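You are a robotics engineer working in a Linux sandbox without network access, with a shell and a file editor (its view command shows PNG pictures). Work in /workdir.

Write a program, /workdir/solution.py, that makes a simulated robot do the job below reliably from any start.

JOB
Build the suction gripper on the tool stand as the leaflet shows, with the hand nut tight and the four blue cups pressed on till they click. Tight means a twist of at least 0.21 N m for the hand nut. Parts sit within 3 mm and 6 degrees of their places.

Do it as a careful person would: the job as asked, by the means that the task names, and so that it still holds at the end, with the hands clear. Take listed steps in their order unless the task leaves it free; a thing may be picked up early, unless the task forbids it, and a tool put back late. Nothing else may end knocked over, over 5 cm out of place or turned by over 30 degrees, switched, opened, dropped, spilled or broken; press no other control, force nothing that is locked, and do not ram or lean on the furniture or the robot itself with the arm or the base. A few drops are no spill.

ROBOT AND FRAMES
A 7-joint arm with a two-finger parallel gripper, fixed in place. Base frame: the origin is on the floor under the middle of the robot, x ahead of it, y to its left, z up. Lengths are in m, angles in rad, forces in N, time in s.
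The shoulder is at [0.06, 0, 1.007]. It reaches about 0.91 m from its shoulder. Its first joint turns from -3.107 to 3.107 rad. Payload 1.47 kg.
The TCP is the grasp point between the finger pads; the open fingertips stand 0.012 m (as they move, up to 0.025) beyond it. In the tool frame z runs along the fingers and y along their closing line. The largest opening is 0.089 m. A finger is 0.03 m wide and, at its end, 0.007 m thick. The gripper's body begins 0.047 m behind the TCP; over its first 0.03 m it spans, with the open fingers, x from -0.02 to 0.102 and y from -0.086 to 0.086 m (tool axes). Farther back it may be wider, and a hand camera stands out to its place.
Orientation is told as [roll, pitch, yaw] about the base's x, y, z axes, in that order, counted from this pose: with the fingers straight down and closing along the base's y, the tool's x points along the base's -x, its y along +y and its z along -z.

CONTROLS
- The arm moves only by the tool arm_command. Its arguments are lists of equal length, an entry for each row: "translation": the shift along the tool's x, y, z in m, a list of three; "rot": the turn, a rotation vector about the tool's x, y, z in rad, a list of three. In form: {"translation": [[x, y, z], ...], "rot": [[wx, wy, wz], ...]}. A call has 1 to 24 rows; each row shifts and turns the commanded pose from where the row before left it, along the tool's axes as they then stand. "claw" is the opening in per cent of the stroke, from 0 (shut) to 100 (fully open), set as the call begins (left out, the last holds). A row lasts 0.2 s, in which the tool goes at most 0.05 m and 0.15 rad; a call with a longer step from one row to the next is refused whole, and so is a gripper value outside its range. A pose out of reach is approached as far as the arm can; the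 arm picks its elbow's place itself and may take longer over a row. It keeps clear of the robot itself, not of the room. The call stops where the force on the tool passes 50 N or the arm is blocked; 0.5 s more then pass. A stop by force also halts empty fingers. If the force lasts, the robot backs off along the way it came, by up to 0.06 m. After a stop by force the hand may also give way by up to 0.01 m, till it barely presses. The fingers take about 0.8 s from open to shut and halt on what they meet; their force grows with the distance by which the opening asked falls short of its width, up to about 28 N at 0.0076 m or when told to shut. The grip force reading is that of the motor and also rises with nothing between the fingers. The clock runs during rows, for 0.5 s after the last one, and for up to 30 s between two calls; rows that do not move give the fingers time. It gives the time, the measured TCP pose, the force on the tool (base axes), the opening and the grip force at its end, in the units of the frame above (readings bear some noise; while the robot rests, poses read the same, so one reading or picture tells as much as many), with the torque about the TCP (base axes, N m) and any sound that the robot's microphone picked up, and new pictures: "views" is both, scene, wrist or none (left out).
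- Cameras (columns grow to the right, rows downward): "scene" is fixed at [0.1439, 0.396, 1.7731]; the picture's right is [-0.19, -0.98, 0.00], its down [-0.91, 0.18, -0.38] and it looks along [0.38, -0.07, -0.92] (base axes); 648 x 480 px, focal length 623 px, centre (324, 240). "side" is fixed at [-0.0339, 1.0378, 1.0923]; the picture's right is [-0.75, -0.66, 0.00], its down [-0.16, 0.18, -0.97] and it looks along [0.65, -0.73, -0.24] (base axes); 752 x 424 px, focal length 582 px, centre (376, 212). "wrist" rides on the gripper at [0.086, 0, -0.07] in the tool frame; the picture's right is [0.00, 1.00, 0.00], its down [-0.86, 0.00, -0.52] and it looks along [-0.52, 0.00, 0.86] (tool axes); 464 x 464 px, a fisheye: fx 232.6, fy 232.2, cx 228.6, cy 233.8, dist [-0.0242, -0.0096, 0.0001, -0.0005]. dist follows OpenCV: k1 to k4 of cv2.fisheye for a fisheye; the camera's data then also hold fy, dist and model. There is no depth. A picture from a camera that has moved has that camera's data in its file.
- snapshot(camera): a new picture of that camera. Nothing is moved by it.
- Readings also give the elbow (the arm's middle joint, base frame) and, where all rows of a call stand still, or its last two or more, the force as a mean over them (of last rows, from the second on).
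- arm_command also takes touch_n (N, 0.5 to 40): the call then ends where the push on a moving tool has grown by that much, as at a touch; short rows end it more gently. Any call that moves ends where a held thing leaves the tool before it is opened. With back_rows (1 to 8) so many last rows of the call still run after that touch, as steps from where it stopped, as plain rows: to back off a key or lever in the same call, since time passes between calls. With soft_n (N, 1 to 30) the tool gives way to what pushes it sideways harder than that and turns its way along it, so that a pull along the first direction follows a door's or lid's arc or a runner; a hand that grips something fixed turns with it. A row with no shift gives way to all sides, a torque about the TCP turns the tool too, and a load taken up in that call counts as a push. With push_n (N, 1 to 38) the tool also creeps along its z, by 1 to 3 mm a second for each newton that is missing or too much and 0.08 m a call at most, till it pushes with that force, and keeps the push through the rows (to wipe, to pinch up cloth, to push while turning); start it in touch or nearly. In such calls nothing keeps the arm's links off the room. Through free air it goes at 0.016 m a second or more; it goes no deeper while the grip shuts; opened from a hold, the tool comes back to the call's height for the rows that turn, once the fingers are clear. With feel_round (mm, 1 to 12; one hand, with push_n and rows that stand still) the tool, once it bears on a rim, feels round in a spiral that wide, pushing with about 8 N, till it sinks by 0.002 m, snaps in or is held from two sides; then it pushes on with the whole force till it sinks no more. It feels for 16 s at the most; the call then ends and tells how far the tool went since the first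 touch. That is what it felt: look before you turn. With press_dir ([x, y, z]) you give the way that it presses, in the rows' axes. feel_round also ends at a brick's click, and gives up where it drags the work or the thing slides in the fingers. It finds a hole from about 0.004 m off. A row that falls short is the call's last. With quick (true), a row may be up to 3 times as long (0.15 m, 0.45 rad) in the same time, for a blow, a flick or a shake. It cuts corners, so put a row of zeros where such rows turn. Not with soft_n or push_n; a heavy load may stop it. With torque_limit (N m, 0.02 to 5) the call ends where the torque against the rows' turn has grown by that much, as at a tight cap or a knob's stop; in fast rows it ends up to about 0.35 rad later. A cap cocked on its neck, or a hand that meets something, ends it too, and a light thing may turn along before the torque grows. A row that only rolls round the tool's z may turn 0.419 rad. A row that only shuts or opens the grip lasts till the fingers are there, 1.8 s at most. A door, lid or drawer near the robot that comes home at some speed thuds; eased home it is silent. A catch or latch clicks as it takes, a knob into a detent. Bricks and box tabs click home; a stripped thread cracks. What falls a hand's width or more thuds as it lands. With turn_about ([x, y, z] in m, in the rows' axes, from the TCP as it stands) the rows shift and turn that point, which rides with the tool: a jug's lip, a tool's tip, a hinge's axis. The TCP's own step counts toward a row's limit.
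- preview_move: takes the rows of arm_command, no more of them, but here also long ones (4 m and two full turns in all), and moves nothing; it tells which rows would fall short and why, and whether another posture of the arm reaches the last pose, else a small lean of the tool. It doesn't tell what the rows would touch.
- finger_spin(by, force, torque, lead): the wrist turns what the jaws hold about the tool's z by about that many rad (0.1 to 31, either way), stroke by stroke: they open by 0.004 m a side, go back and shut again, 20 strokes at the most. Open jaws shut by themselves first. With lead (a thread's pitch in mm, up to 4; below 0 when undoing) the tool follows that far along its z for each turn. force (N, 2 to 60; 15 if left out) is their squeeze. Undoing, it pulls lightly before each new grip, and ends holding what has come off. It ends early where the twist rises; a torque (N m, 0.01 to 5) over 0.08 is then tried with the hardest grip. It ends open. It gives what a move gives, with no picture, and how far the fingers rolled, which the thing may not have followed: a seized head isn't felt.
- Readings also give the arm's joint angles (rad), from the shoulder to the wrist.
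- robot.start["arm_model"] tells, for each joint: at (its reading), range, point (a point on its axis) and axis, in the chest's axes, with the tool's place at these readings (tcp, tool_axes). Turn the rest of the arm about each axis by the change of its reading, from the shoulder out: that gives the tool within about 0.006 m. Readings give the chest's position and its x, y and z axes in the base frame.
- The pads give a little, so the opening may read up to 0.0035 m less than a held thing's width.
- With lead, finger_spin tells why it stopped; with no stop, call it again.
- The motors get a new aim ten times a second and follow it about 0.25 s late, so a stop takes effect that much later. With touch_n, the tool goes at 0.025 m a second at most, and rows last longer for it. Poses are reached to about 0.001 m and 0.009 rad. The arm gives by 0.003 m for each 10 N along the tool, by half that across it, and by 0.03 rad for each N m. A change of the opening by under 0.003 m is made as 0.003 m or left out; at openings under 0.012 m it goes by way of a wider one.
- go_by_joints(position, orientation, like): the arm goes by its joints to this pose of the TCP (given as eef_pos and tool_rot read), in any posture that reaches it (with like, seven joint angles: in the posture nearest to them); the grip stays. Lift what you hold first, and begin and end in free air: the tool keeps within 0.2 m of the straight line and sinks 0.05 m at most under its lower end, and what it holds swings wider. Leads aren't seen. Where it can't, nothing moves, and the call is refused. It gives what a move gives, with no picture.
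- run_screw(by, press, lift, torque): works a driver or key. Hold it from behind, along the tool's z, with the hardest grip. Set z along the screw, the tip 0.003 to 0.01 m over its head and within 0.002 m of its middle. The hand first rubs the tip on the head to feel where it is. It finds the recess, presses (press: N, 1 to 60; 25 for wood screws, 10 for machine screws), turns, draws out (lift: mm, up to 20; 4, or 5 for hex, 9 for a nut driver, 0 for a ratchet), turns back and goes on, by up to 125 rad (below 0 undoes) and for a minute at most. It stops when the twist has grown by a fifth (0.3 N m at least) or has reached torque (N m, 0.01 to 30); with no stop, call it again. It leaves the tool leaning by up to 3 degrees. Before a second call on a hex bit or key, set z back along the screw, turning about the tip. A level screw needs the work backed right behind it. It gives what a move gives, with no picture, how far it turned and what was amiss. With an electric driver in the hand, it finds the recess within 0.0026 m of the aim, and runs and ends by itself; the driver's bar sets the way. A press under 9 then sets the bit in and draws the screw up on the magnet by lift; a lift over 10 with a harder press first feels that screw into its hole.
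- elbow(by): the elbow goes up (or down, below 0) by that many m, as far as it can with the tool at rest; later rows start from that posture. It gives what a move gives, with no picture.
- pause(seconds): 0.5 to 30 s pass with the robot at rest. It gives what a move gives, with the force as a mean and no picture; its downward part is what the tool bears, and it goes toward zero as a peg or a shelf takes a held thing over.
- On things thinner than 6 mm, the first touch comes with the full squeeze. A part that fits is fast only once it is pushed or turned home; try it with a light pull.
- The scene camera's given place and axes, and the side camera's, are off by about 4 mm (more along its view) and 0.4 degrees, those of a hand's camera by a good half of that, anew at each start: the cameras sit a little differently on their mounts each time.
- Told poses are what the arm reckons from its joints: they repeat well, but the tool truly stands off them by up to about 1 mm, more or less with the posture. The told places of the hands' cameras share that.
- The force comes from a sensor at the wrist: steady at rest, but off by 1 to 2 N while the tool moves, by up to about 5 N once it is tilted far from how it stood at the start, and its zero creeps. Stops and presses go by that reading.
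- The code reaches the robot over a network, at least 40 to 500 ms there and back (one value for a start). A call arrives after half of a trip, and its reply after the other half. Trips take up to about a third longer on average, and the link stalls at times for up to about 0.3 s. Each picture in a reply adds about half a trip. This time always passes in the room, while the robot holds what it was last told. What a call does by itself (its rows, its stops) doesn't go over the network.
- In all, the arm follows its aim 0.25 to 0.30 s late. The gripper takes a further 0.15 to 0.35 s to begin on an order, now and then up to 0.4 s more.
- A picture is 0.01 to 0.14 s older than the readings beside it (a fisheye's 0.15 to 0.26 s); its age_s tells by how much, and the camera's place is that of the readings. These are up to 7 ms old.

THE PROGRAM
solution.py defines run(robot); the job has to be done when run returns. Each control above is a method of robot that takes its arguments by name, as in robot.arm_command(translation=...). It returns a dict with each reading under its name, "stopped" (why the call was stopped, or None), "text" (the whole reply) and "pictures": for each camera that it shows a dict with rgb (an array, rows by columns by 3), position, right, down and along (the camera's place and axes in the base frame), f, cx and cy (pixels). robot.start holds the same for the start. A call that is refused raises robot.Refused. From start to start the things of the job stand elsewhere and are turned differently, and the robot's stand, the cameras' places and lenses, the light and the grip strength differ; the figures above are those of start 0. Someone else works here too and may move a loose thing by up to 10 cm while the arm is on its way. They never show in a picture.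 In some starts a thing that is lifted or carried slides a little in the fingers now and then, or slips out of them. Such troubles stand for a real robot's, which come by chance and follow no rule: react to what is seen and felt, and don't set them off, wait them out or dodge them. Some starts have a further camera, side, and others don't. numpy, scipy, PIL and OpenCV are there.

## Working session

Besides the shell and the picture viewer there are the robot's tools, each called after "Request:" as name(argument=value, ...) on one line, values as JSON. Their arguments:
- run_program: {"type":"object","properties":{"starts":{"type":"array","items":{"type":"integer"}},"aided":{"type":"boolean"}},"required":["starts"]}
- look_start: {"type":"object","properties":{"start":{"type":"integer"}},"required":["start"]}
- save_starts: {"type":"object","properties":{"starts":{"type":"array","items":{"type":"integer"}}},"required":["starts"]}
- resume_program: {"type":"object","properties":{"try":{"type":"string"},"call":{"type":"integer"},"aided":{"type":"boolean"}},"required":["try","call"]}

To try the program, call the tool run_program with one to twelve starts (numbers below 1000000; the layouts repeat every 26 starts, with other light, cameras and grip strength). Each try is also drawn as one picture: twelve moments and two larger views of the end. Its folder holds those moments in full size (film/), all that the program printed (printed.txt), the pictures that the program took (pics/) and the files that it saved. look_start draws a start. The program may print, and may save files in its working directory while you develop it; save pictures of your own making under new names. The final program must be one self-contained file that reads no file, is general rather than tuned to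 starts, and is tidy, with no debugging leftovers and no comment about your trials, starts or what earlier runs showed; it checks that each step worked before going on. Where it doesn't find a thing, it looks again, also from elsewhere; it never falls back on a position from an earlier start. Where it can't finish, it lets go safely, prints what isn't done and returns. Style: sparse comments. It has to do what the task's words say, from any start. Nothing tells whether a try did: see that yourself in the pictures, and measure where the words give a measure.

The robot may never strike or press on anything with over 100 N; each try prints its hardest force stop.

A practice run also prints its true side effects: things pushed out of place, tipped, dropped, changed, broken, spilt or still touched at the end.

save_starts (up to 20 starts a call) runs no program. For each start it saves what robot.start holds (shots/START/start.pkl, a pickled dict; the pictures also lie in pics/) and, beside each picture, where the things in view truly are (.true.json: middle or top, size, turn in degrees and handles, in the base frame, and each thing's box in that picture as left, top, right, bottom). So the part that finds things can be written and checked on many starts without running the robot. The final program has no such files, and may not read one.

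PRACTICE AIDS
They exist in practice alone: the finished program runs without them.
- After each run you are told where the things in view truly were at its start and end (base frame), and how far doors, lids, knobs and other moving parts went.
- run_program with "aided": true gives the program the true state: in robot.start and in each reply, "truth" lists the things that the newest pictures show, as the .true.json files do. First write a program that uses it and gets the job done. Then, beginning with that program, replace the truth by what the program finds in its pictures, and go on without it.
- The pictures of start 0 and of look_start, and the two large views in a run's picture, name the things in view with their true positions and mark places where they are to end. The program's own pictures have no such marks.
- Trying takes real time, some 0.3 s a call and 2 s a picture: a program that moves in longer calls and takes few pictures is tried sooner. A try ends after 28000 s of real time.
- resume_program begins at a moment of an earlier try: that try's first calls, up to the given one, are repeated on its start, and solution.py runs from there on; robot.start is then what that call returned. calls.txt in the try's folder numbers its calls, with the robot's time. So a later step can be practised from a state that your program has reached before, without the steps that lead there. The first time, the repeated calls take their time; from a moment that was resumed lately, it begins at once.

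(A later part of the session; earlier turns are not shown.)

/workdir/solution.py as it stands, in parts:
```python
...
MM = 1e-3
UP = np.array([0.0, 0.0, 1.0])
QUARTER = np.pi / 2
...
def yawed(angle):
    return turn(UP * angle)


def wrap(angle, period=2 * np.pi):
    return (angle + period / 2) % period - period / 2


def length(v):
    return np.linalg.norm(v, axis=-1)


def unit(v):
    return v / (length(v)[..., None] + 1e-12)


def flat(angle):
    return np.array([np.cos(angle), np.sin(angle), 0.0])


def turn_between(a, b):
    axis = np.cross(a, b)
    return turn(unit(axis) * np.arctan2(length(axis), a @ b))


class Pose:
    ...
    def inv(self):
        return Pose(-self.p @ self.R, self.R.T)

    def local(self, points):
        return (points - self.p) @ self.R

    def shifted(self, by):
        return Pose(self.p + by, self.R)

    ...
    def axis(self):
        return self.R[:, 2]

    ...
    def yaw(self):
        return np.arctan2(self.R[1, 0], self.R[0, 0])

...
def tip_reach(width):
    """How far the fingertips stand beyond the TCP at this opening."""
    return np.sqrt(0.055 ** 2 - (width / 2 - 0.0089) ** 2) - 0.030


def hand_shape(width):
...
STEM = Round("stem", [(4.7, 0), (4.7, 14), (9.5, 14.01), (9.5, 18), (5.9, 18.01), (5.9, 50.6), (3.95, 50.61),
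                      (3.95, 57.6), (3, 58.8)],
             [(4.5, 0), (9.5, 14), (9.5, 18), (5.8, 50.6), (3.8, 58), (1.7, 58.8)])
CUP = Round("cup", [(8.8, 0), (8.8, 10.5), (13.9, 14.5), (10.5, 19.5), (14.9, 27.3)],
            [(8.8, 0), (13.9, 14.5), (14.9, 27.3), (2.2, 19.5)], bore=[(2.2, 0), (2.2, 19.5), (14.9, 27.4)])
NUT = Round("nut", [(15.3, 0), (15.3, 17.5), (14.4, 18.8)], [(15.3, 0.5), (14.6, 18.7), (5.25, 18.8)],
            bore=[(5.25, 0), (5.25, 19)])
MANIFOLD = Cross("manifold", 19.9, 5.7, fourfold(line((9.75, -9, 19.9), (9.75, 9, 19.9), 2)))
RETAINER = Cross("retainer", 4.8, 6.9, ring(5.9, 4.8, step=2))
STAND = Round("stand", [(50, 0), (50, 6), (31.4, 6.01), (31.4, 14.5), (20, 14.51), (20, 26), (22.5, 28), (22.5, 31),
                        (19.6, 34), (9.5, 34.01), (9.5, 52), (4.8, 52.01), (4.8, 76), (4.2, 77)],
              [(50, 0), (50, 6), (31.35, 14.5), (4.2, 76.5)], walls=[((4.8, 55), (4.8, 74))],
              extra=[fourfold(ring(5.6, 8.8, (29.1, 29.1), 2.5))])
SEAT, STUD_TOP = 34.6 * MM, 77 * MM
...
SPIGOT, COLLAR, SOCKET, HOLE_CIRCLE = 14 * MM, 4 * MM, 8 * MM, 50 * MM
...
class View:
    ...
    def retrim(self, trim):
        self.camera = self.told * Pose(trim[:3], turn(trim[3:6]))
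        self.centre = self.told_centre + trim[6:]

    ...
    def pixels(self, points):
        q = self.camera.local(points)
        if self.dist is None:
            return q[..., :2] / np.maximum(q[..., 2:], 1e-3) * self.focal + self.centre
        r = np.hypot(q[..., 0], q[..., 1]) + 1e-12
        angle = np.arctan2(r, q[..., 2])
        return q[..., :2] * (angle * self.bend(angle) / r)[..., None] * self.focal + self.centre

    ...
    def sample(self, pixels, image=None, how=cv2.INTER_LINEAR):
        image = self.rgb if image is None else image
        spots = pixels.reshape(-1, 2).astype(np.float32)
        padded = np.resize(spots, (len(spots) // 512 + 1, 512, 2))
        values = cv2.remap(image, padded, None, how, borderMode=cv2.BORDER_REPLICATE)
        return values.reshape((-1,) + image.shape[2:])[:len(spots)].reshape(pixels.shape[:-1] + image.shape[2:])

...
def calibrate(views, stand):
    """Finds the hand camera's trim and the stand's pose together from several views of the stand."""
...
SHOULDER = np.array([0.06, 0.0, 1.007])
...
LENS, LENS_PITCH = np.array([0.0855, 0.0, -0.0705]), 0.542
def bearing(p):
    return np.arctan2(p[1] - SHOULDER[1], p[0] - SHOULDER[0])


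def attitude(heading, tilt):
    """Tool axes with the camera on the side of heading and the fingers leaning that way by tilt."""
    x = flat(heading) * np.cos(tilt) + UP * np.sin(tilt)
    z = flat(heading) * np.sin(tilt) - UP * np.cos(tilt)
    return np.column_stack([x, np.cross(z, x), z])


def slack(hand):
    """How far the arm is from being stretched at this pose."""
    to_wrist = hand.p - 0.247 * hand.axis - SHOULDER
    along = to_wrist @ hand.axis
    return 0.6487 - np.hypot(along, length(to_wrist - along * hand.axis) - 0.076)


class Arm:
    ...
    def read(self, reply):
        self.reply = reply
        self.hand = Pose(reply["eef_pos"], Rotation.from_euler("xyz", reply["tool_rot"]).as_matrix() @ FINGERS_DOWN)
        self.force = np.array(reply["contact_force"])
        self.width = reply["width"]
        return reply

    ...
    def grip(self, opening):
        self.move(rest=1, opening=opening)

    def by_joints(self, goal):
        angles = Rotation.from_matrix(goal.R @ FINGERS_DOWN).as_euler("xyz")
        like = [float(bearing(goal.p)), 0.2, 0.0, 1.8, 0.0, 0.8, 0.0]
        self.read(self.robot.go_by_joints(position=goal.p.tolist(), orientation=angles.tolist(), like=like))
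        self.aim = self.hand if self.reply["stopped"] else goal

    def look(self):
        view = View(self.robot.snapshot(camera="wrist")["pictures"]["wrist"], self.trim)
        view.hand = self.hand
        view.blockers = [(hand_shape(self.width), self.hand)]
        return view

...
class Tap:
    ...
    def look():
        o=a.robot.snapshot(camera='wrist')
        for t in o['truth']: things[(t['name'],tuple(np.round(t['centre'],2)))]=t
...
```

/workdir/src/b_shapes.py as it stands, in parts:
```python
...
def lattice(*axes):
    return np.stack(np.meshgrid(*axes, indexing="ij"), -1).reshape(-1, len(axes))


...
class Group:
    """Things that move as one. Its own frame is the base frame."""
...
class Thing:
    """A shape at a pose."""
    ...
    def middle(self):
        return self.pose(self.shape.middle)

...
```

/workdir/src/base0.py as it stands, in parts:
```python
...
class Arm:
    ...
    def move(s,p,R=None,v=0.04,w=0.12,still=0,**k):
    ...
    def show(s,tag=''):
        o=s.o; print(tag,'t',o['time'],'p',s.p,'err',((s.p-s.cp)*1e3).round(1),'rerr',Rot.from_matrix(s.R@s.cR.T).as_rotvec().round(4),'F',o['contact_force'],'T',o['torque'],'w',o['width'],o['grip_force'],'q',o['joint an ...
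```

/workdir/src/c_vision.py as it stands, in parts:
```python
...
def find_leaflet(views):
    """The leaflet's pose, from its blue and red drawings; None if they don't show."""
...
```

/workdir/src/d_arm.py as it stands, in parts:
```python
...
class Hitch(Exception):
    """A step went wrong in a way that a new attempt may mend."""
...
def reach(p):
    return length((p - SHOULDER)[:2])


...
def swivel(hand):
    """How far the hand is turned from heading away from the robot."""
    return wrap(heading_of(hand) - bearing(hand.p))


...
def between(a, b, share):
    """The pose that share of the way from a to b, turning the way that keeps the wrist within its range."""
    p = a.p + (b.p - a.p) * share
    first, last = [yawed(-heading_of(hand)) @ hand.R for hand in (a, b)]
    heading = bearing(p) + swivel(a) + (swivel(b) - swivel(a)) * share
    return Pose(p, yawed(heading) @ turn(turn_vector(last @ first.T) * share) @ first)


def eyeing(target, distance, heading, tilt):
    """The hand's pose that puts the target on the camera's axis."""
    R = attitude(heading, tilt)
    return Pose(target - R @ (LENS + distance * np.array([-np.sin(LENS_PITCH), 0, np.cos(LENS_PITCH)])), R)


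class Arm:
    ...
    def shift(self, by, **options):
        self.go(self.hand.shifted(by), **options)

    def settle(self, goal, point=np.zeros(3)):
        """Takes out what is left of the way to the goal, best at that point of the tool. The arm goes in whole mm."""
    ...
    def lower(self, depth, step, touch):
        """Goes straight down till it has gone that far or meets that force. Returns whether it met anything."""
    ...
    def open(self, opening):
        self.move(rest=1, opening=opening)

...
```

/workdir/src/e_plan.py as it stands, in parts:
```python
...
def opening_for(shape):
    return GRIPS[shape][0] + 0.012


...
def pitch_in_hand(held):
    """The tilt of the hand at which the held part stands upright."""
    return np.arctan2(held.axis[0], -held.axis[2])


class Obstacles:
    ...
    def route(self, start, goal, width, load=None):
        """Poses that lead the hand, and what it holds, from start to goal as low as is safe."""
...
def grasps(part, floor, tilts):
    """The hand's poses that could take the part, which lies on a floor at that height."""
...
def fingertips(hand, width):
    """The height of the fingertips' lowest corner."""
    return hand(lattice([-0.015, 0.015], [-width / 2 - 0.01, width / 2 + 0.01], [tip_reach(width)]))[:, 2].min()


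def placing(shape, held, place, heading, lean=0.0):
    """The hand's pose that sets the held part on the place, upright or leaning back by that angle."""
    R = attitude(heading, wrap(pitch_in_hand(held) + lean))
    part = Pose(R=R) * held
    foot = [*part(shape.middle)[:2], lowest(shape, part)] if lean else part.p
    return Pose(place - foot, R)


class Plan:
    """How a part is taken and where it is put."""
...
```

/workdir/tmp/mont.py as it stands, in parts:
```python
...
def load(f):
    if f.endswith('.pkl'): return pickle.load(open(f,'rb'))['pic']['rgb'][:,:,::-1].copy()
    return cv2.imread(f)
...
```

```bash
cd /workdir; cat > src/f_bench.py <<'EOF'

# ---------------------------------------------------------------- knowing the bench

ORDER = {MANIFOLD: 1, STEM: 4, RETAINER: 1, NUT: 1, CUP: 4}
LOOK_OPENING = 0.03
OVERVIEW = [(0.61, 0.8), (0.61, 0.27), (0.61, -0.27), (0.61, -0.8), (0.36, -0.55), (0.36, 0.1), (0.36, 0.75)]


def on_table(distance, angle):
    return SHOULDER * [1, 1, 0] + flat(angle) * distance + UP * TABLE


def of_shape(things, shape):
    return [thing for thing in things if thing.shape is shape]


class Bench:
    """Keeps track of where everything is, and gets the hand about."""

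    def __init__(self, robot):
        self.arm = Arm(robot)
        self.fixtures, self.built, self.loose = [], [], []
        self.stand = self.load = None
        self.overviews = []

    def things(self, but=None):
        return [thing for thing in self.fixtures + self.built + self.loose if thing is not but]

    def solids(self, but=None):
        return [thing for thing in self.things(but) if thing.shape is not LEAFLET]

    def floor(self, p):
        for _, tray in of_shape(self.fixtures, TRAY):
            x, y, _ = tray.local(p)
            if abs(x) < 0.087 and abs(y) < 0.104:
                return TABLE + (0.019 if x > 0.051 else 0.005)
        return TABLE

    def in_the_open(self, p):
        behind = [pose.local(p) for _, pose in of_shape(self.fixtures, LEAFLET)]
        return (0.15 < reach(p) < 0.95 and abs(bearing(p)) < 1.25
                and not any(x > 0.005 and abs(y) < 0.225 for x, y, _ in behind))

    def travel(self, goal, opening=None):
        arm = self.arm
        path = Obstacles(self.things()).route(arm.hand, goal, max(arm.width, opening or 0), self.load)
        arm.go(*path, rest=1, opening=opening)

    def vantage(self, point, height, side=0.0):
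        """A free pose from which the camera, at that height and that far to the left, sees the point."""
        out = bearing(point)
        tilt = np.clip((reach(point) - 0.3) * 2.2, 0, LENS_PITCH)
        lens = point * [1, 1, 0] + UP * (TABLE + height) + flat(out + QUARTER) * side
        lens += flat(out) * (lens[2] - point[2]) * np.tan(LENS_PITCH - tilt - 0.24)
        obstacles = Obstacles(self.things())
        for _ in range(12):
            hand = eyeing(lens, 0, out, tilt)
            if slack(hand) > 0.01 and (obstacles.gaps(hand_shape(LOOK_OPENING), hand) > 0.015).all():
                break
            lens += UP * 0.01 + flat(out) * 0.02 * np.sign(0.5 - reach(lens))
        return hand

    def look_from(self, hand):
        self.travel(hand, LOOK_OPENING)
        return self.arm.look()

    def stereo(self, point, height):
        hands = [self.vantage(point, height, side) for side in (-0.085, 0.085)]
        return [self.look_from(hand) for hand in sorted(hands, key=lambda hand: length(hand.p - self.arm.hand.p))]

    def overview(self, turned=0.0):
        return [self.look_from(self.vantage(on_table(distance, angle + turned), 0.38)) for distance, angle in OVERVIEW]

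    def get_bearings(self):
        """Finds the fixtures and the parts, and trims the camera on the stand."""
        arm, views = self.arm, []
        arm.by_joints(self.vantage(on_table(*OVERVIEW[0]), 0.38))
        for turned in (0.0, 0.25, -0.25):
            views += self.overview(turned)
            leaflet = find_leaflet(views)
            self.fixtures = [Thing(LEAFLET, leaflet)] if leaflet else []
            stands = spot(views, STAND, self.fixtures, self.floor, self.in_the_open)
            if stands and leaflet:
                break
        if not stands:
            raise Hitch("the tool stand is not to be seen")
        self.stand = Thing(STAND, stands[0][1])
        self.fixtures.append(self.stand)
        top, out = self.stand.pose.p + UP * 0.04, bearing(self.stand.pose.p)
        close = [self.look_from(eyeing(top, 0.22, out + swing, tilt))
                 for swing, tilt in ((1.3, 0), (0, LENS_PITCH), (-1.3, 0))]
        arm.trim, self.stand.pose = calibrate(close, self.stand.pose)
        for view in views + close:
            view.retrim(arm.trim)
        self.overviews = views
        self.fixtures += [Thing(TRAY, pose) for _, pose in spot(views, TRAY, self.fixtures, self.floor,
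                                                                self.in_the_open, least=0.55)]
        self.recognise(views + close)

    def missing(self):
        present = self.built + self.loose + ([self.load] if self.load else [])
        counts = {shape: count - len(of_shape(present, shape)) for shape, count in ORDER.items()}
        return {shape: count for shape, count in counts.items() if count > 0}

    def recognise(self, views, heights=(0.0,), wanted=None):
        """Adds those of the missing parts that the pictures show."""
        for shape in (RETAINER, MANIFOLD, STEM, CUP, NUT):
            if shape in self.missing():
                levels = (*heights, POST_TOP) if shape is RETAINER else heights
                for _, pose in spot(views, shape, self.things(), self.floor, wanted or self.in_the_open,
                                    self.missing()[shape], levels):
                    self.loose.append(Thing(shape, pose))
                    if shape is RETAINER and abs(pose.p[2] - TABLE - POST_TOP) < MM and not of_shape(self.fixtures, POST):
                        self.fixtures.append(Thing(POST, pose.shifted(-UP * POST_TOP)))

    def search(self):
        """Looks all over the table, and on the stand, till every part is found."""
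        for turned in (0.0, 0.25, -0.25):
            if not self.missing():
                return
            views = self.overview(turned)
            self.review(views)
            if self.missing():
                views = self.stereo(self.stand.middle, 0.28)
                for level in (0.0, 0.025, 0.05, 0.075, 0.1):
                    self.recognise(views, level + np.arange(0, 0.025, 0.005) * (level > 0) ,
                                   lambda p: length((p - self.stand.middle)[:2]) < 0.1)

    def review(self, views):
        """Forgets the loose parts that have left their places and seeks them anew. Returns whether any had."""
        gone = [part for part in self.loose if has_left(views, part, self.things(but=part))]
        self.loose = [part for part in self.loose if part not in gone]
        if len(views) > 1:
            self.recognise(views)
        return bool(gone)

    def measure(self, part, views, levels):
        """Fits the part's pose. Returns whether it stands squarely on one of the levels."""
        shape, others = part.shape, self.solids(but=part)
        pose, share = fit(views, shape, part.pose, [4, 4, 3, 6, 6, 6], reach=6, others=others)
        if share < 0.2:
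            return False
        part.pose = pose
        level = min(levels, key=lambda height: abs(height - pose.p[2]))
        if pose.lean > 0.07 or abs(pose.p[2] - level) > 0.0022:
            return False
        square = pose.turned(turn_between(pose.axis, UP), part.middle)
        square.p[2] = level
        part.pose, _ = fit(views, shape, square, [2, 2, 0.01, 0.01, 0.01, 3], reach=2, others=others)
        return True

    def examine(self, part):
        """Takes a close look at the part and its neighbours. Returns whether it was where it was thought to be."""
        views = self.stereo(part.middle, 0.22 if part.middle[2] < TABLE + 0.04 else 0.28)
        self.review(views)
        for near in self.loose:
            if length(near.middle - part.middle) < 0.07 + near.shape.radius + part.shape.radius:
                self.measure(near, views, [self.floor(near.middle), TABLE + POST_TOP])
        return part in self.loose

    def free_spots(self, part):
        """A few bare places on the table, the roomiest and nearest first."""
        spots = np.array([on_table(*place) for place in lattice([0.43, 0.47, 0.51], np.arange(-0.9, 0.91, 0.06))])
        taken = np.vstack([thing.cloud for thing in self.things(but=part)])[:, :2]
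        room = np.array([length(taken - place[:2]).min() for place in spots]) - part.shape.radius
        around = spots[:, None] + 0.04 * np.array([flat(a) for a in np.arange(0, 6.2, 0.8)])
        bare = np.max([view.sample(view.pixels(around), view.colours["bare"]).mean(1) for view in self.overviews], 0)
        merit = np.minimum(room, 0.09) - 0.05 * length(spots - part.middle) - 0.2 * np.abs(length(
            (spots - SHOULDER)[:, :2]) - 0.48) - 0.1 * (bare < 0.7) - 0.1 * (length(spots - self.stand.pose.p) < 0.17)
        return [spots[i] for i in np.argsort(-merit)[:4] if room[i] > 0.025]

    def places(self, shape):
        """The poses in which parts of this shape belong."""
        stand = self.stand.pose
        manifold = next((pose for _, pose in of_shape(self.built, MANIFOLD)), stand.shifted(UP * SEAT))
        stems = [manifold * Pose(flat(k * QUARTER) * HOLE_CIRCLE + UP * (MANIFOLD.height - SPIGOT)) for k in range(4)]
        if shape is CUP and len(of_shape(self.built, STEM)) == 4:
            stems = [pose for _, pose in of_shape(self.built, STEM)]
        return {MANIFOLD: [stand.shifted(UP * SEAT)], STEM: stems,
                RETAINER: [manifold.shifted(UP * (MANIFOLD.height + COLLAR))],
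                NUT: [stand.shifted(UP * (SEAT + MANIFOLD.height + COLLAR + RETAINER.height))],
                CUP: [stem.shifted(UP * (STEM.height - SOCKET)) for stem in stems]}[shape]

    def vacancies(self, shape):
        return [place for place in self.places(shape)
                if all(length(place.p - pose.p) > 0.02 for _, pose in of_shape(self.built, shape))]

    def inspect(self, newest=None):
        """Measures what is built. A part that is not in its place counts as loose again."""
        views = self.stereo(self.stand.middle, 0.28)
        self.stand.pose, _ = fit(views, STAND, self.stand.pose, [1, 1, 0.01, 0.01, 0.01, 0.01], reach=2,
                                 others=self.built)
        for part in list(self.built):
            place = min(self.places(part.shape), key=lambda pose: length(pose.p - part.pose.p))
            before = part.pose
            square = self.measure(part, views, [place.p[2]])
            if part is not newest and not has_left(views, part, self.things(but=part)):
                part.pose = part.pose if square else before
            elif not square or length(part.pose.p - place.p) > 0.003:
                self.built.remove(part)
                self.loose.append(part)
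        self.review(views)

EOF
cat > src/g_job.py <<'EOF'

# ---------------------------------------------------------------- the job

# Over the table: what each part has to get past on its way down, and the lowest height at which it can catch.
WAY_IN = {MANIFOLD: (0.077, 0.050), STEM: (0.055, 0.052), RETAINER: (0.099, 0.073), NUT: (0.077, 0.072),
          CUP: (0.099, 0.097)}
FEELERS = np.array([(0, 0), (0, 0), (1, 0), (0, 1), (-1, 0), (0, -1), (1, 1), (-1, 1), (-1, -1), (1, -1), (2, 0),
                    (0, 2), (-2, 0), (0, -2)]) * MM
THREAD_PITCH, TIGHT_TWIST = 1.5, 0.34


def any_heading(place, held):
    return bearing(place) + SWIVELS


def facing(yaw):
    """The headings at which a held cross comes to lie along that yaw."""
    def headings(place, held):
        return yaw - Pose(R=attitude(0, pitch_in_hand(held)) @ held.R).yaw + QUARTER * np.arange(4)
    return headings


def foot_outward(place, held):
    """The heading that comes nearest to pointing a lying part's foot away from the robot."""
    return bearing(place) + np.array([0.0])


class Job(Bench):
    def __init__(self, robot):
        super().__init__(robot)
        self.tight = False
        self.as_gripped = None

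    # -------- taking and putting

    def in_hand(self, view):
        shape, held = self.load
        pose, share = fit([view], shape, view.hand * held, [3, 0.5, 3, 1, 6, 1], axes=view.hand.R, reach=7)
        return view.hand.inv() * pose if share > 0.25 else None

    def check_hold(self):
        """Allows for any slide of the part in the fingers. Returns the picture that tells."""
        view = self.arm.look()
        seen, held = self.in_hand(view), self.load.pose
        if seen and self.as_gripped:
            now = seen * self.as_gripped.inv() * held
            if length(now.p - held.p) > 0.0012 or length(now.axis - held.axis) > 0.035:
                self.load.pose, self.as_gripped = now, seen
        return view

    def sight(self, part):
        """Puts the part's place right by a new picture from where the hand is."""
        view = self.arm.look()
        if self.review([view]):
            raise Hitch("a part has been moved")
        pose, share = fit([view], *part, [2, 2, 0.01, 0.01, 0.01, 2], others=self.solids(but=part))
        if share > 0.25:
            part.pose = pose

    def take(self, plan):
        arm, part = self.arm, plan.part
        shape, grasp = part.shape, part.pose.inv() * plan.grasp
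        rise = max(0.03, TABLE + 0.072 - fingertips(plan.grasp, opening_for(shape)))
        self.travel(plan.grasp.shifted(UP * rise), opening_for(shape))
        self.sight(part)
        arm.settle((part.pose * grasp).shifted(UP * rise))
        if arm.lower(rise - 0.002, 0.008, 6):
            raise Hitch(f"the hand met something on its way to the {shape.name}")
        arm.settle(part.pose * grasp)
        self.sight(part)
        held = arm.hand.inv() * part.pose
        pinch = np.array([0, 0, tip_reach(GRIPS[shape][0]) - 0.01])
        if isinstance(shape, Cross):
            along = max((held.R @ flat(k * QUARTER) for k in range(4)), key=lambda v: v @ (held.p - pinch))
            held = held.turned(turn_between(along, unit(along * [1, 0, 1])), held.p)
        held = held.turned(turn_between(held.axis, unit(held.axis * [1, 0, 1])), held(shape.middle))
        held.p[1] = 0
        arm.grip()
        if not 0.6 < arm.width / GRIPS[shape][0] < 1.12:
            self.loose.remove(part)
            raise Hitch(f"the fingers did not close on the {shape.name}")
        self.loose.remove(part)
        self.load = Thing(shape, held)
        self.as_gripped = self.in_hand(arm.look())
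        arm.shift(UP * 0.015, step=0.005)
        arm.shift(UP * 0.02, step=0.02)

    def let_go(self, into):
        """Opens the fingers and draws the hand up. The part joins that list."""
        shape, held = self.load
        part = Thing(shape, self.arm.hand * held)
        self.load = None
        into.append(part)
        self.arm.open(opening_for(shape))
        self.arm.shift(UP * 0.04, step=0.015)
        return part

    def set_down(self, plan):
        arm, shape = self.arm, self.load.shape
        self.travel(placing(*self.load, plan.place + UP * 0.03, plan.heading, plan.lean))
        self.check_hold()
        goal = placing(*self.load, plan.place, plan.heading, plan.lean)
        bottom = goal.p[2] + max(TABLE + 0.001 - fingertips(goal, arm.width), -0.003)
        arm.go(Pose([*goal.p[:2], bottom + 0.012], goal.R), step=0.01)
        arm.settle(Pose([*goal.p[:2], bottom + 0.012], goal.R))
        arm.lower(0.012, 0.001, 2.5)
        self.let_go(self.loose)

    # -------- clearing the way

    def blocker(self, plan):
        """The loose part that is most in the way of the plan."""
        obstacles = Obstacles([part for part in self.loose if part is not plan.part])
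        shape, held = plan.part.shape, plan.grasp.inv() * plan.part.pose
        hands = plan.grasp, placing(shape, held, plan.place, plan.heading, plan.lean)
        gaps = np.min([obstacles.gaps(hand_shape(opening_for(shape)), hand) for hand in hands], axis=0)
        return obstacles.things[gaps.argmin()]

    def plan_aside(self, part, things):
        """A plan to stand the part on a free spot or, failing that, to lay it there ready to be stood up."""
        obstacles, spots, floor = Obstacles(things), self.free_spots(part), self.floor(part.middle)
        tilts = TILTS if part.pose.lean < 0.7 else np.r_[TILTS, STEEP_TILTS]
        plan = plan_move(part, floor, obstacles, spots, any_heading, tilts)
        if plan or part.pose.lean < 0.7:
            return plan
        lean = min(part.pose.lean, 1.68)
        return (plan_move(part, floor, obstacles, spots, lambda place, held: [bearing(place)], tilts, lean)
                or plan_move(part, floor, obstacles, spots, lambda place, held: bearing(place) + np.array([-1.8, 1.8]),
                             TILTS, -lean))

    def move_aside(self, part, depth=0):
        plan = self.plan_aside(part, self.things(but=part))
        if plan:
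            self.take(plan)
            self.set_down(plan)
            return
        plan = self.plan_aside(part, self.fixtures + self.built)
        if not plan or depth > 2:
            raise Hitch(f"there is no way to take the {part.shape.name}")
        other = self.blocker(plan)
        if self.examine(other):
            self.move_aside(other, depth + 1)

    def crowding(self):
        """A loose part that could not be taken any more, or would be hit, once those before it are built."""
        coming = []
        for shape in ORDER:
            coming += [Thing(shape, place) for place in self.vacancies(shape)]
            for part in of_shape(self.loose, shape):
                if shape is not MANIFOLD and length((part.middle - self.stand.middle)[:2]) < 0.13:
                    obstacles = Obstacles(self.fixtures + self.built + coming)
                    cost = min(obstacles.cost(hand, opening_for(shape))
                               for hand in grasps(part, self.floor(part.middle), TILTS[:4]))
                    if cost > 5 or Obstacles(coming).gaps(*part, np.arange(0, 0.1, 0.015)).min(initial=ROOM) < 0.008:
                        return part
        return None

    # -------- building

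    def plan_mount(self, part, things):
        shape, places = part.shape, self.vacancies(part.shape)
        if part.pose.lean > 0.01:
            return None
        headings = facing(places[0].yaw) if isinstance(shape, Cross) else any_heading
        return plan_move(part, self.floor(part.middle), Obstacles(things), [place.p for place in places], headings,
                         TILTS[:1] if shape is NUT else TILTS)

    def advance(self, shape):
        """Does the next thing that it takes to mount a part of this shape."""
        crowding = self.crowding()
        part = crowding or min(of_shape(self.loose, shape), key=lambda p: length(p.middle - self.stand.middle))
        if not self.examine(part):
            return
        plan = None if crowding else self.plan_mount(part, self.things(but=part))
        if plan:
            self.take(plan)
            self.mount(plan)
            return
        plan = None if crowding else self.plan_mount(part, self.fixtures + self.built)
        if plan:
            part = self.blocker(plan)
            if not self.examine(part):
                return
        self.move_aside(part)

    def line_up(self, plan, height):
        """Brings the held part over its place, its foot at that height. Returns the hand's pose with it home."""
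        arm, shape = self.arm, self.load.shape
        rise = UP * (TABLE + height - plan.place[2])
        arm.settle(placing(*self.load, plan.place + rise, plan.heading), self.load.pose.p)
        view = self.check_hold()
        group = Group([self.stand] + self.built)
        drift, share = fit([view], group, Pose(), [1.5, 1.5, 0.01, 0.01, 0.01, 0.01], reach=3,
                           others=[(shape, arm.hand * self.load.pose)])
        goal = placing(*self.load, plan.place + drift.p * (share > 0.25), plan.heading)
        arm.settle(goal.shifted(rise), self.load.pose.p)
        return goal

    def foot_height(self):
        return (self.arm.hand * self.load.pose).p[2]

    def slide_home(self, plan):
        """Lowers the part onto its seat, feeling round about wherever it catches."""
        arm, (top, catch) = self.arm, WAY_IN[self.load.shape]
        goal = self.line_up(plan, top + 0.01)
        if self.load.shape is MANIFOLD and not arm.lower(top - catch + 0.004, 0.003, 3):
            goal = self.line_up(plan, catch + 0.006)
        for offset in FEELERS:
            arm.settle(Pose([*(goal.p[:2] + offset), arm.hand.p[2]], goal.R), self.load.pose.p)
            arm.lower(self.foot_height() - plan.place[2] + 0.001, 0.0015, 3)
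            if self.foot_height() < TABLE + catch - 0.002:
                if self.foot_height() > plan.place[2] + 0.002:
                    arm.lower(self.foot_height() - plan.place[2], 0.001, 7)
                return
            arm.shift(UP * 0.003, step=0.003)
        raise Hitch(f"the {self.load.shape.name} does not go on")

    def press_on(self, plan):
        """Presses the cup onto its stem till it clicks."""
        arm, top = self.arm, WAY_IN[CUP][0]
        for _ in range(3):
            self.line_up(plan, top + 0.02)
            arm.lower(0.024, 0.0015, 3)
            arm.move(rest=3, push_n=20, feel_round=4, press_dir=(-UP @ arm.hand.R).tolist())
            if arm.reply.get("heard") and self.foot_height() < plan.place[2] + 0.003:
                return
            arm.shift(UP * (TABLE + top + 0.02 - self.foot_height()), step=0.004)
        raise Hitch("the cup does not click on")

    def screw_on(self, plan):
        """Sets the nut on the stud and spins it down. Returns it, as a built part."""
        arm, top = self.arm, WAY_IN[NUT][0]
        goal = self.line_up(plan, top + 0.008)
        if not arm.lower(0.016, 0.001, 3):
            raise Hitch("the nut does not meet the stud")
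        start, rolled = arm.hand.p[2], 0.0
        nut = Thing(NUT, Pose(plan.place))
        self.load, arm.gripping = None, False
        self.built.append(nut)
        for _ in range(9):
            reply = arm.read(arm.robot.finger_spin(by=9.0, force=15, torque=0.3, lead=THREAD_PITCH))
            rolled += abs(reply.get("fingers rolled", 0))
            height = max(start - rolled * THREAD_PITCH * MM / (2 * np.pi), goal.p[2] + 0.001)
            self.turn_to(Pose([*goal.p[:2], height], goal.R))
            if reply["stopped"]:
                break
        arm.shift(UP * 0.045, step=0.015)
        return nut

    def turn_to(self, goal):
        arm = self.arm
        arm.go(*(between(arm.hand, goal, share) for share in np.linspace(0.1, 1, 10)), rest=1)
        arm.settle(goal)

    def tighten(self):
        """Twists the seated nut with the hardest grip till the wrist feels it tight."""
        arm, nut = self.arm, of_shape(self.built, NUT)[0]
        width, pinch, _ = GRIPS[NUT]
        centre = self.places(NUT)[0].p + UP * (pinch + 0.011 - tip_reach(width) + 2 * (tip_reach(width) - 0.01) - 0.005)
        centre = self.places(NUT)[0].p + UP * (pinch + 0.001 + tip_reach(width) - 0.01)
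        goal = Pose(centre, attitude(bearing(centre) + 0.6, 0))
        self.travel(goal.shifted(UP * 0.04), opening_for(NUT) + 0.004)
        pose, share = fit([arm.look()], *nut, [1.5, 1.5, 0.01, 0.01, 0.01, 0.01], others=self.solids(but=nut))
        goal.p[:2] = (pose if share > 0.25 else nut.pose).p[:2]
        arm.settle(goal.shifted(UP * 0.04))
        if arm.lower(0.04, 0.005, 5):
            raise Hitch("the hand met something on its way to the nut")
        for _ in range(4):
            arm.settle(goal)
            zero, twists = arm.twist, []
            arm.grip()
            while arm.gripping and len(twists) < 14 and not self.tight:
                arm.move(arm.hand.turned(yawed(-0.08), arm.hand.p), swing=0.04)
                twists.append(arm.twist - zero)
                self.tight = len(twists) > 2 and np.mean(twists[-3:]) > TIGHT_TWIST
            arm.open(opening_for(NUT) + 0.004)
            if self.tight:
                break
            self.turn_to(goal)
        arm.shift(UP * 0.045, step=0.015)
        if not self.tight:
            raise Hitch("the nut does not get tight")

    def mount(self, plan):
        shape = self.load.shape
        self.travel(placing(*self.load, [*plan.place[:2], TABLE + WAY_IN[shape][0] + 0.02], plan.heading))
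        if shape is NUT:
            part = self.screw_on(plan)
        else:
            (self.press_on if shape is CUP else self.slide_home)(plan)
            part = self.let_go(self.built)
        self.inspect(part)

    def recover(self):
        """Gets the hand up and empty after a hitch."""
        arm = self.arm
        if self.load and arm.width < 0.005:
            self.load = None
        if not self.load:
            arm.open(max(arm.width + 0.008 * arm.gripping, LOOK_OPENING))
        rise = TABLE + (0.14 if self.load else 0.125) - fingertips(arm.hand, arm.width)
        if rise > 0:
            arm.move(arm.hand.shifted(UP * min(rise, 0.08)), step=0.01)
        if self.load:
            part = Thing(self.load.shape, arm.hand * self.load.pose)
            place = self.free_spots(part)[0]
            lean = 0.0 if abs(pitch_in_hand(self.load.pose)) < 0.65 else QUARTER
            self.set_down(Plan(0, part, arm.hand, place, bearing(place), lean))
        if self.stand:
            self.inspect()

    def step(self):
        """Does the next thing. Returns False once all is done."""
        due = next((shape for shape in ORDER if self.vacancies(shape)), None) if self.stand else None
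        if not self.stand:
            self.get_bearings()
        elif due in (CUP, None) and not self.tight:
            self.tighten()
        elif due is None:
            return False
        else:
            self.search()
            if not of_shape(self.loose, due):
                raise Hitch(f"no {due.name} is to be found")
            self.advance(due)
        return True

    def undone(self):
        left = [f"{count - len(of_shape(self.built, shape))} x {shape.name}" for shape, count in ORDER.items()
                if len(of_shape(self.built, shape)) < count]
        return left + ["tightening the nut"] * (not self.tight)


def run(robot):
    job = Job(robot)
    hitches, pending = 0, False
    for _ in range(70):
        try:
            if pending:
                job.recover()
            pending = False
            if not job.step():
                break
        except (Hitch, robot.Refused) as hitch:
            print(f"Hitch: {hitch}")
            hitches, pending = hitches + 1, True
            if hitches > 12:
                break
    try:
        job.travel(job.vantage(on_table(0.5, bearing(job.arm.hand.p)), 0.38))
    except (Hitch, robot.Refused):
        pass
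    print("Not done: " + ", ".join(job.undone()) if job.undone() else "The gripper is built.")
EOF
cat > src/dbg.py <<'EOF'

import pickle,builtins,time,sys,traceback
_log=open('log.txt','w')
def log(*a): builtins.print(*a,file=_log,flush=True)
np.set_printoptions(precision=1,suppress=True,linewidth=200)
G={}
def ps(q): return f'{(q.p-UP*TABLE*(q.p[2]>.5))*1e3} y{np.degrees(q.yaw):.1f} a{np.degrees(q.axis[:2])}' if q else 'None'
class Tap:
    def __init__(s,r): s.r=r; s.last=r.start; s.calls=0; s.truth=None
    def __getattr__(s,k):
        v=getattr(s.r,k)
        if k in('start','Refused'): return v
        def f(**kw):
            o=v(**kw)
            if k!='preview_move': s.calls+=1
            if 'eef_pos' in o:
                s.last=o
                extra={a:b for a,b in o.items() if a in('heard','fingers rolled','the tool went since the first touch')}
                opts={a:b for a,b in kw.items() if a not in('translation','rot','press_dir','position','orientation','like')}
                log(f'  .{s.calls} {k[:6]} n{len(kw.get("rot",[]))} {opts or ""} p{(np.array(o["eef_pos"])-UP*TABLE)*1e3} F{o["contact_force"]} T{o["torque"][2]} w{o["width"]*1e3:.1f}',extra or '',('STOP '+o['stopped'][:140]) if o['stopped'] else '')
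            for cam,pic in o.get('pictures',{}).items():
                s.truth=o.get('truth')
                pickle.dump(dict(pic=pic,cam=cam,truth=o.get('truth'),last={a:b for a,b in s.last.items() if a not in('pictures','truth')}),open(f'v{s.calls:03d}.pkl','wb'))
            return o
        return f
def tru(shape,pose):
    ts=[t for t in (G['tap'].truth or []) if shape.name in t['name']]
    if not ts: return ''
    t=min(ts,key=lambda t:length(t['centre']-pose(shape.middle)))
    return f"| err {(pose(shape.middle)-t['centre'])*1e3} tilt {t['tilt']}"+(f" yaw {t['yaw']}" if isinstance(shape,Cross) else '')
_fit=fit
def fit(views,shape,prior,*a,**k):
    pose,share=_fit(views,shape,prior,*a,**k)
    log(f'  fit@{G["tap"].calls} {sys._getframe(1).f_code.co_name} {shape.name} {ps(pose)} d{(pose(shape.middle)-prior(shape.middle))*1e3} s{share:.2f}',tru(shape,pose))
    return pose,share
_spot=spot
def spot(views,shape,*a,**k):
    r=_spot(views,shape,*a,**k); log('  spot',shape.name,[f'{s:.2f} {ps(p)}' for s,p in r]); return r
_left=has_left
def has_left(views,thing,others):
    r=_left(views,thing,others)
    if r: log('  LEFT',thing.shape.name,ps(thing.pose),tru(*thing))
    return r
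_plan=plan_move
def plan_move(part,*a,**k):
    t=time.time(); p=_plan(part,*a,**k)
    log('  plan',part.shape.name,f'{time.time()-t:.1f}s',p and f'cost {p.cost:.2f} swivel {swivel(p.grasp):.2f} tilt {np.arcsin(p.grasp.R[2,0]):.2f} -> {(p.place-UP*TABLE)*1e3} swivel {wrap(p.heading-bearing(p.place)):.2f} lean {p.lean:.2f}')
    return p
def _wrap(cls,name):
    f=getattr(cls,name)
    def g(self,*a,**k):
        log(f'[{G["tap"].calls}] {name}',*[x.name if hasattr(x,'name') else f'{x.shape.name} {ps(x.pose)}' if isinstance(x,Thing) else '' for x in a],f't={G["tap"].last["time"]}')
        try: return f(self,*a,**k)
        except Hitch as e:
            if not hasattr(e,'seen'): log('HITCH',e); e.seen=1
            raise
        finally:
            if name in('step',): pickle.dump(dict(trim=self.arm.trim,tone=self.arm.tone,tight=self.tight,**{n:[(t.shape.name,t.pose.p,t.pose.R) for t in getattr(self,n)] for n in('fixtures','built','loose')}),open(f's{G["tap"].calls:03d}.pkl','wb'))
    setattr(cls,name,g)
for n in 'get_bearings examine inspect take set_down move_aside mount tighten recover step overview'.split(): _wrap(Job,n)
_run=run
def run(robot):
    G['tap']=Tap(robot); t=time.time()
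    try: _run(G['tap'])
    except Exception: log(traceback.format_exc()); raise
    log('END',G['tap'].calls,'calls',round(time.time()-t),'s')
EOF
cat > mk.sh <<'EOF'
#!/bin/sh
cd /workdir; if [ "$1" = final ]; then cat src/[a-y]_*.py > solution.py; else cat src/[a-y]_*.py src/dbg.py $1 > solution.py; fi
python -c "compile(open('solution.py').read(),'s','exec')"
EOF
chmod +x mk.sh; mkdir -p old; mv src/e[0-9]*.py src/base0.py old/; sed -i '/pinch + 0.011 - tip_reach/d' src/g_job.py; ./mk.sh; wc solution.py; python -m pyflakes solution.py 2>&1 | head
```

```text
 1563  8745 74652 solution.py
python3.13: No module named pyflakes
```

Request:
run_program(starts=[0], aided=true)

```text
start 0: the program ran to its end; ended at 1265 s after 828 calls; force stops 0; side effects: none; picture: runs/014_start0/film.png
truly, at the start (base frame, m): cross manifold middle [0.507, 0.601, 0.75], turned 15.0 degrees; cross retainer middle [0.69, 0.52, 0.758], turned -90.0 degrees; brass stem middle [0.67, 0.344, 0.769], turned 136.0 degrees; brass stem middle [0.743, 0.258, 0.769], turned -3.0 degrees; brass stem middle [0.454, 0.302, 0.769], turned -47.0 degrees; brass stem middle [0.7, 0.27, 0.769], turned 123.0 degrees; suction cup middle [0.52, 0.288, 0.754], turned 115.0 degrees; suction cup middle [0.399, 0.265, 0.754], turned -6.0 degrees; suction cup middle [0.555, 0.188, 0.759], turned -150.0 degrees; suction cup middle [0.471, -0.041, 0.754], turned -88.0 degrees; hand nut middle [0.569, 0.453, 0.749], turned -63.0 degrees
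truly, at the end (base frame, m): cross manifold middle [0.507, 0.601, 0.75], turned 15.0 degrees; cross retainer middle [0.69, 0.52, 0.758], turned -90.0 degrees; brass stem middle [0.354, 0.369, 0.769], turned 158.0 degrees; brass stem middle [0.743, 0.258, 0.769], turned -3.0 degrees; brass stem middle [0.454, 0.302, 0.769], turned -47.0 degrees; brass stem middle [0.7, 0.27, 0.769], turned 123.0 degrees; suction cup middle [0.5, -0.167, 0.754], turned 17.0 degrees; suction cup middle [0.399, 0.265, 0.754], turned -6.0 degrees; suction cup middle [0.555, 0.188, 0.759], turned -150.0 degrees; suction cup middle [0.471, -0.041, 0.754], turned -88.0 degrees; hand nut middle [0.569, 0.453, 0.749], turned -63.0 degrees
Hitch: no manifold is to be found
Hitch: no manifold is to be found
Hitch: no manifold is to be found
Hitch: no manifold is to be found
Hitch: no manifold is to be found
Hitch: no manifold is to be found
Hitch: no manifold is to be found
Hitch: no manifold is to be found
Hitch: no manifold is to be found
Hitch: no manifold is to be found
Hitch: no manifold is to be found
Hitch: no manifold is to be found
Hitch: no manifold is to be found
Not done: 1 x manifold, 4 x stem, 1 x retainer, 1 x nut, 4 x cup, tightening the nut
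```

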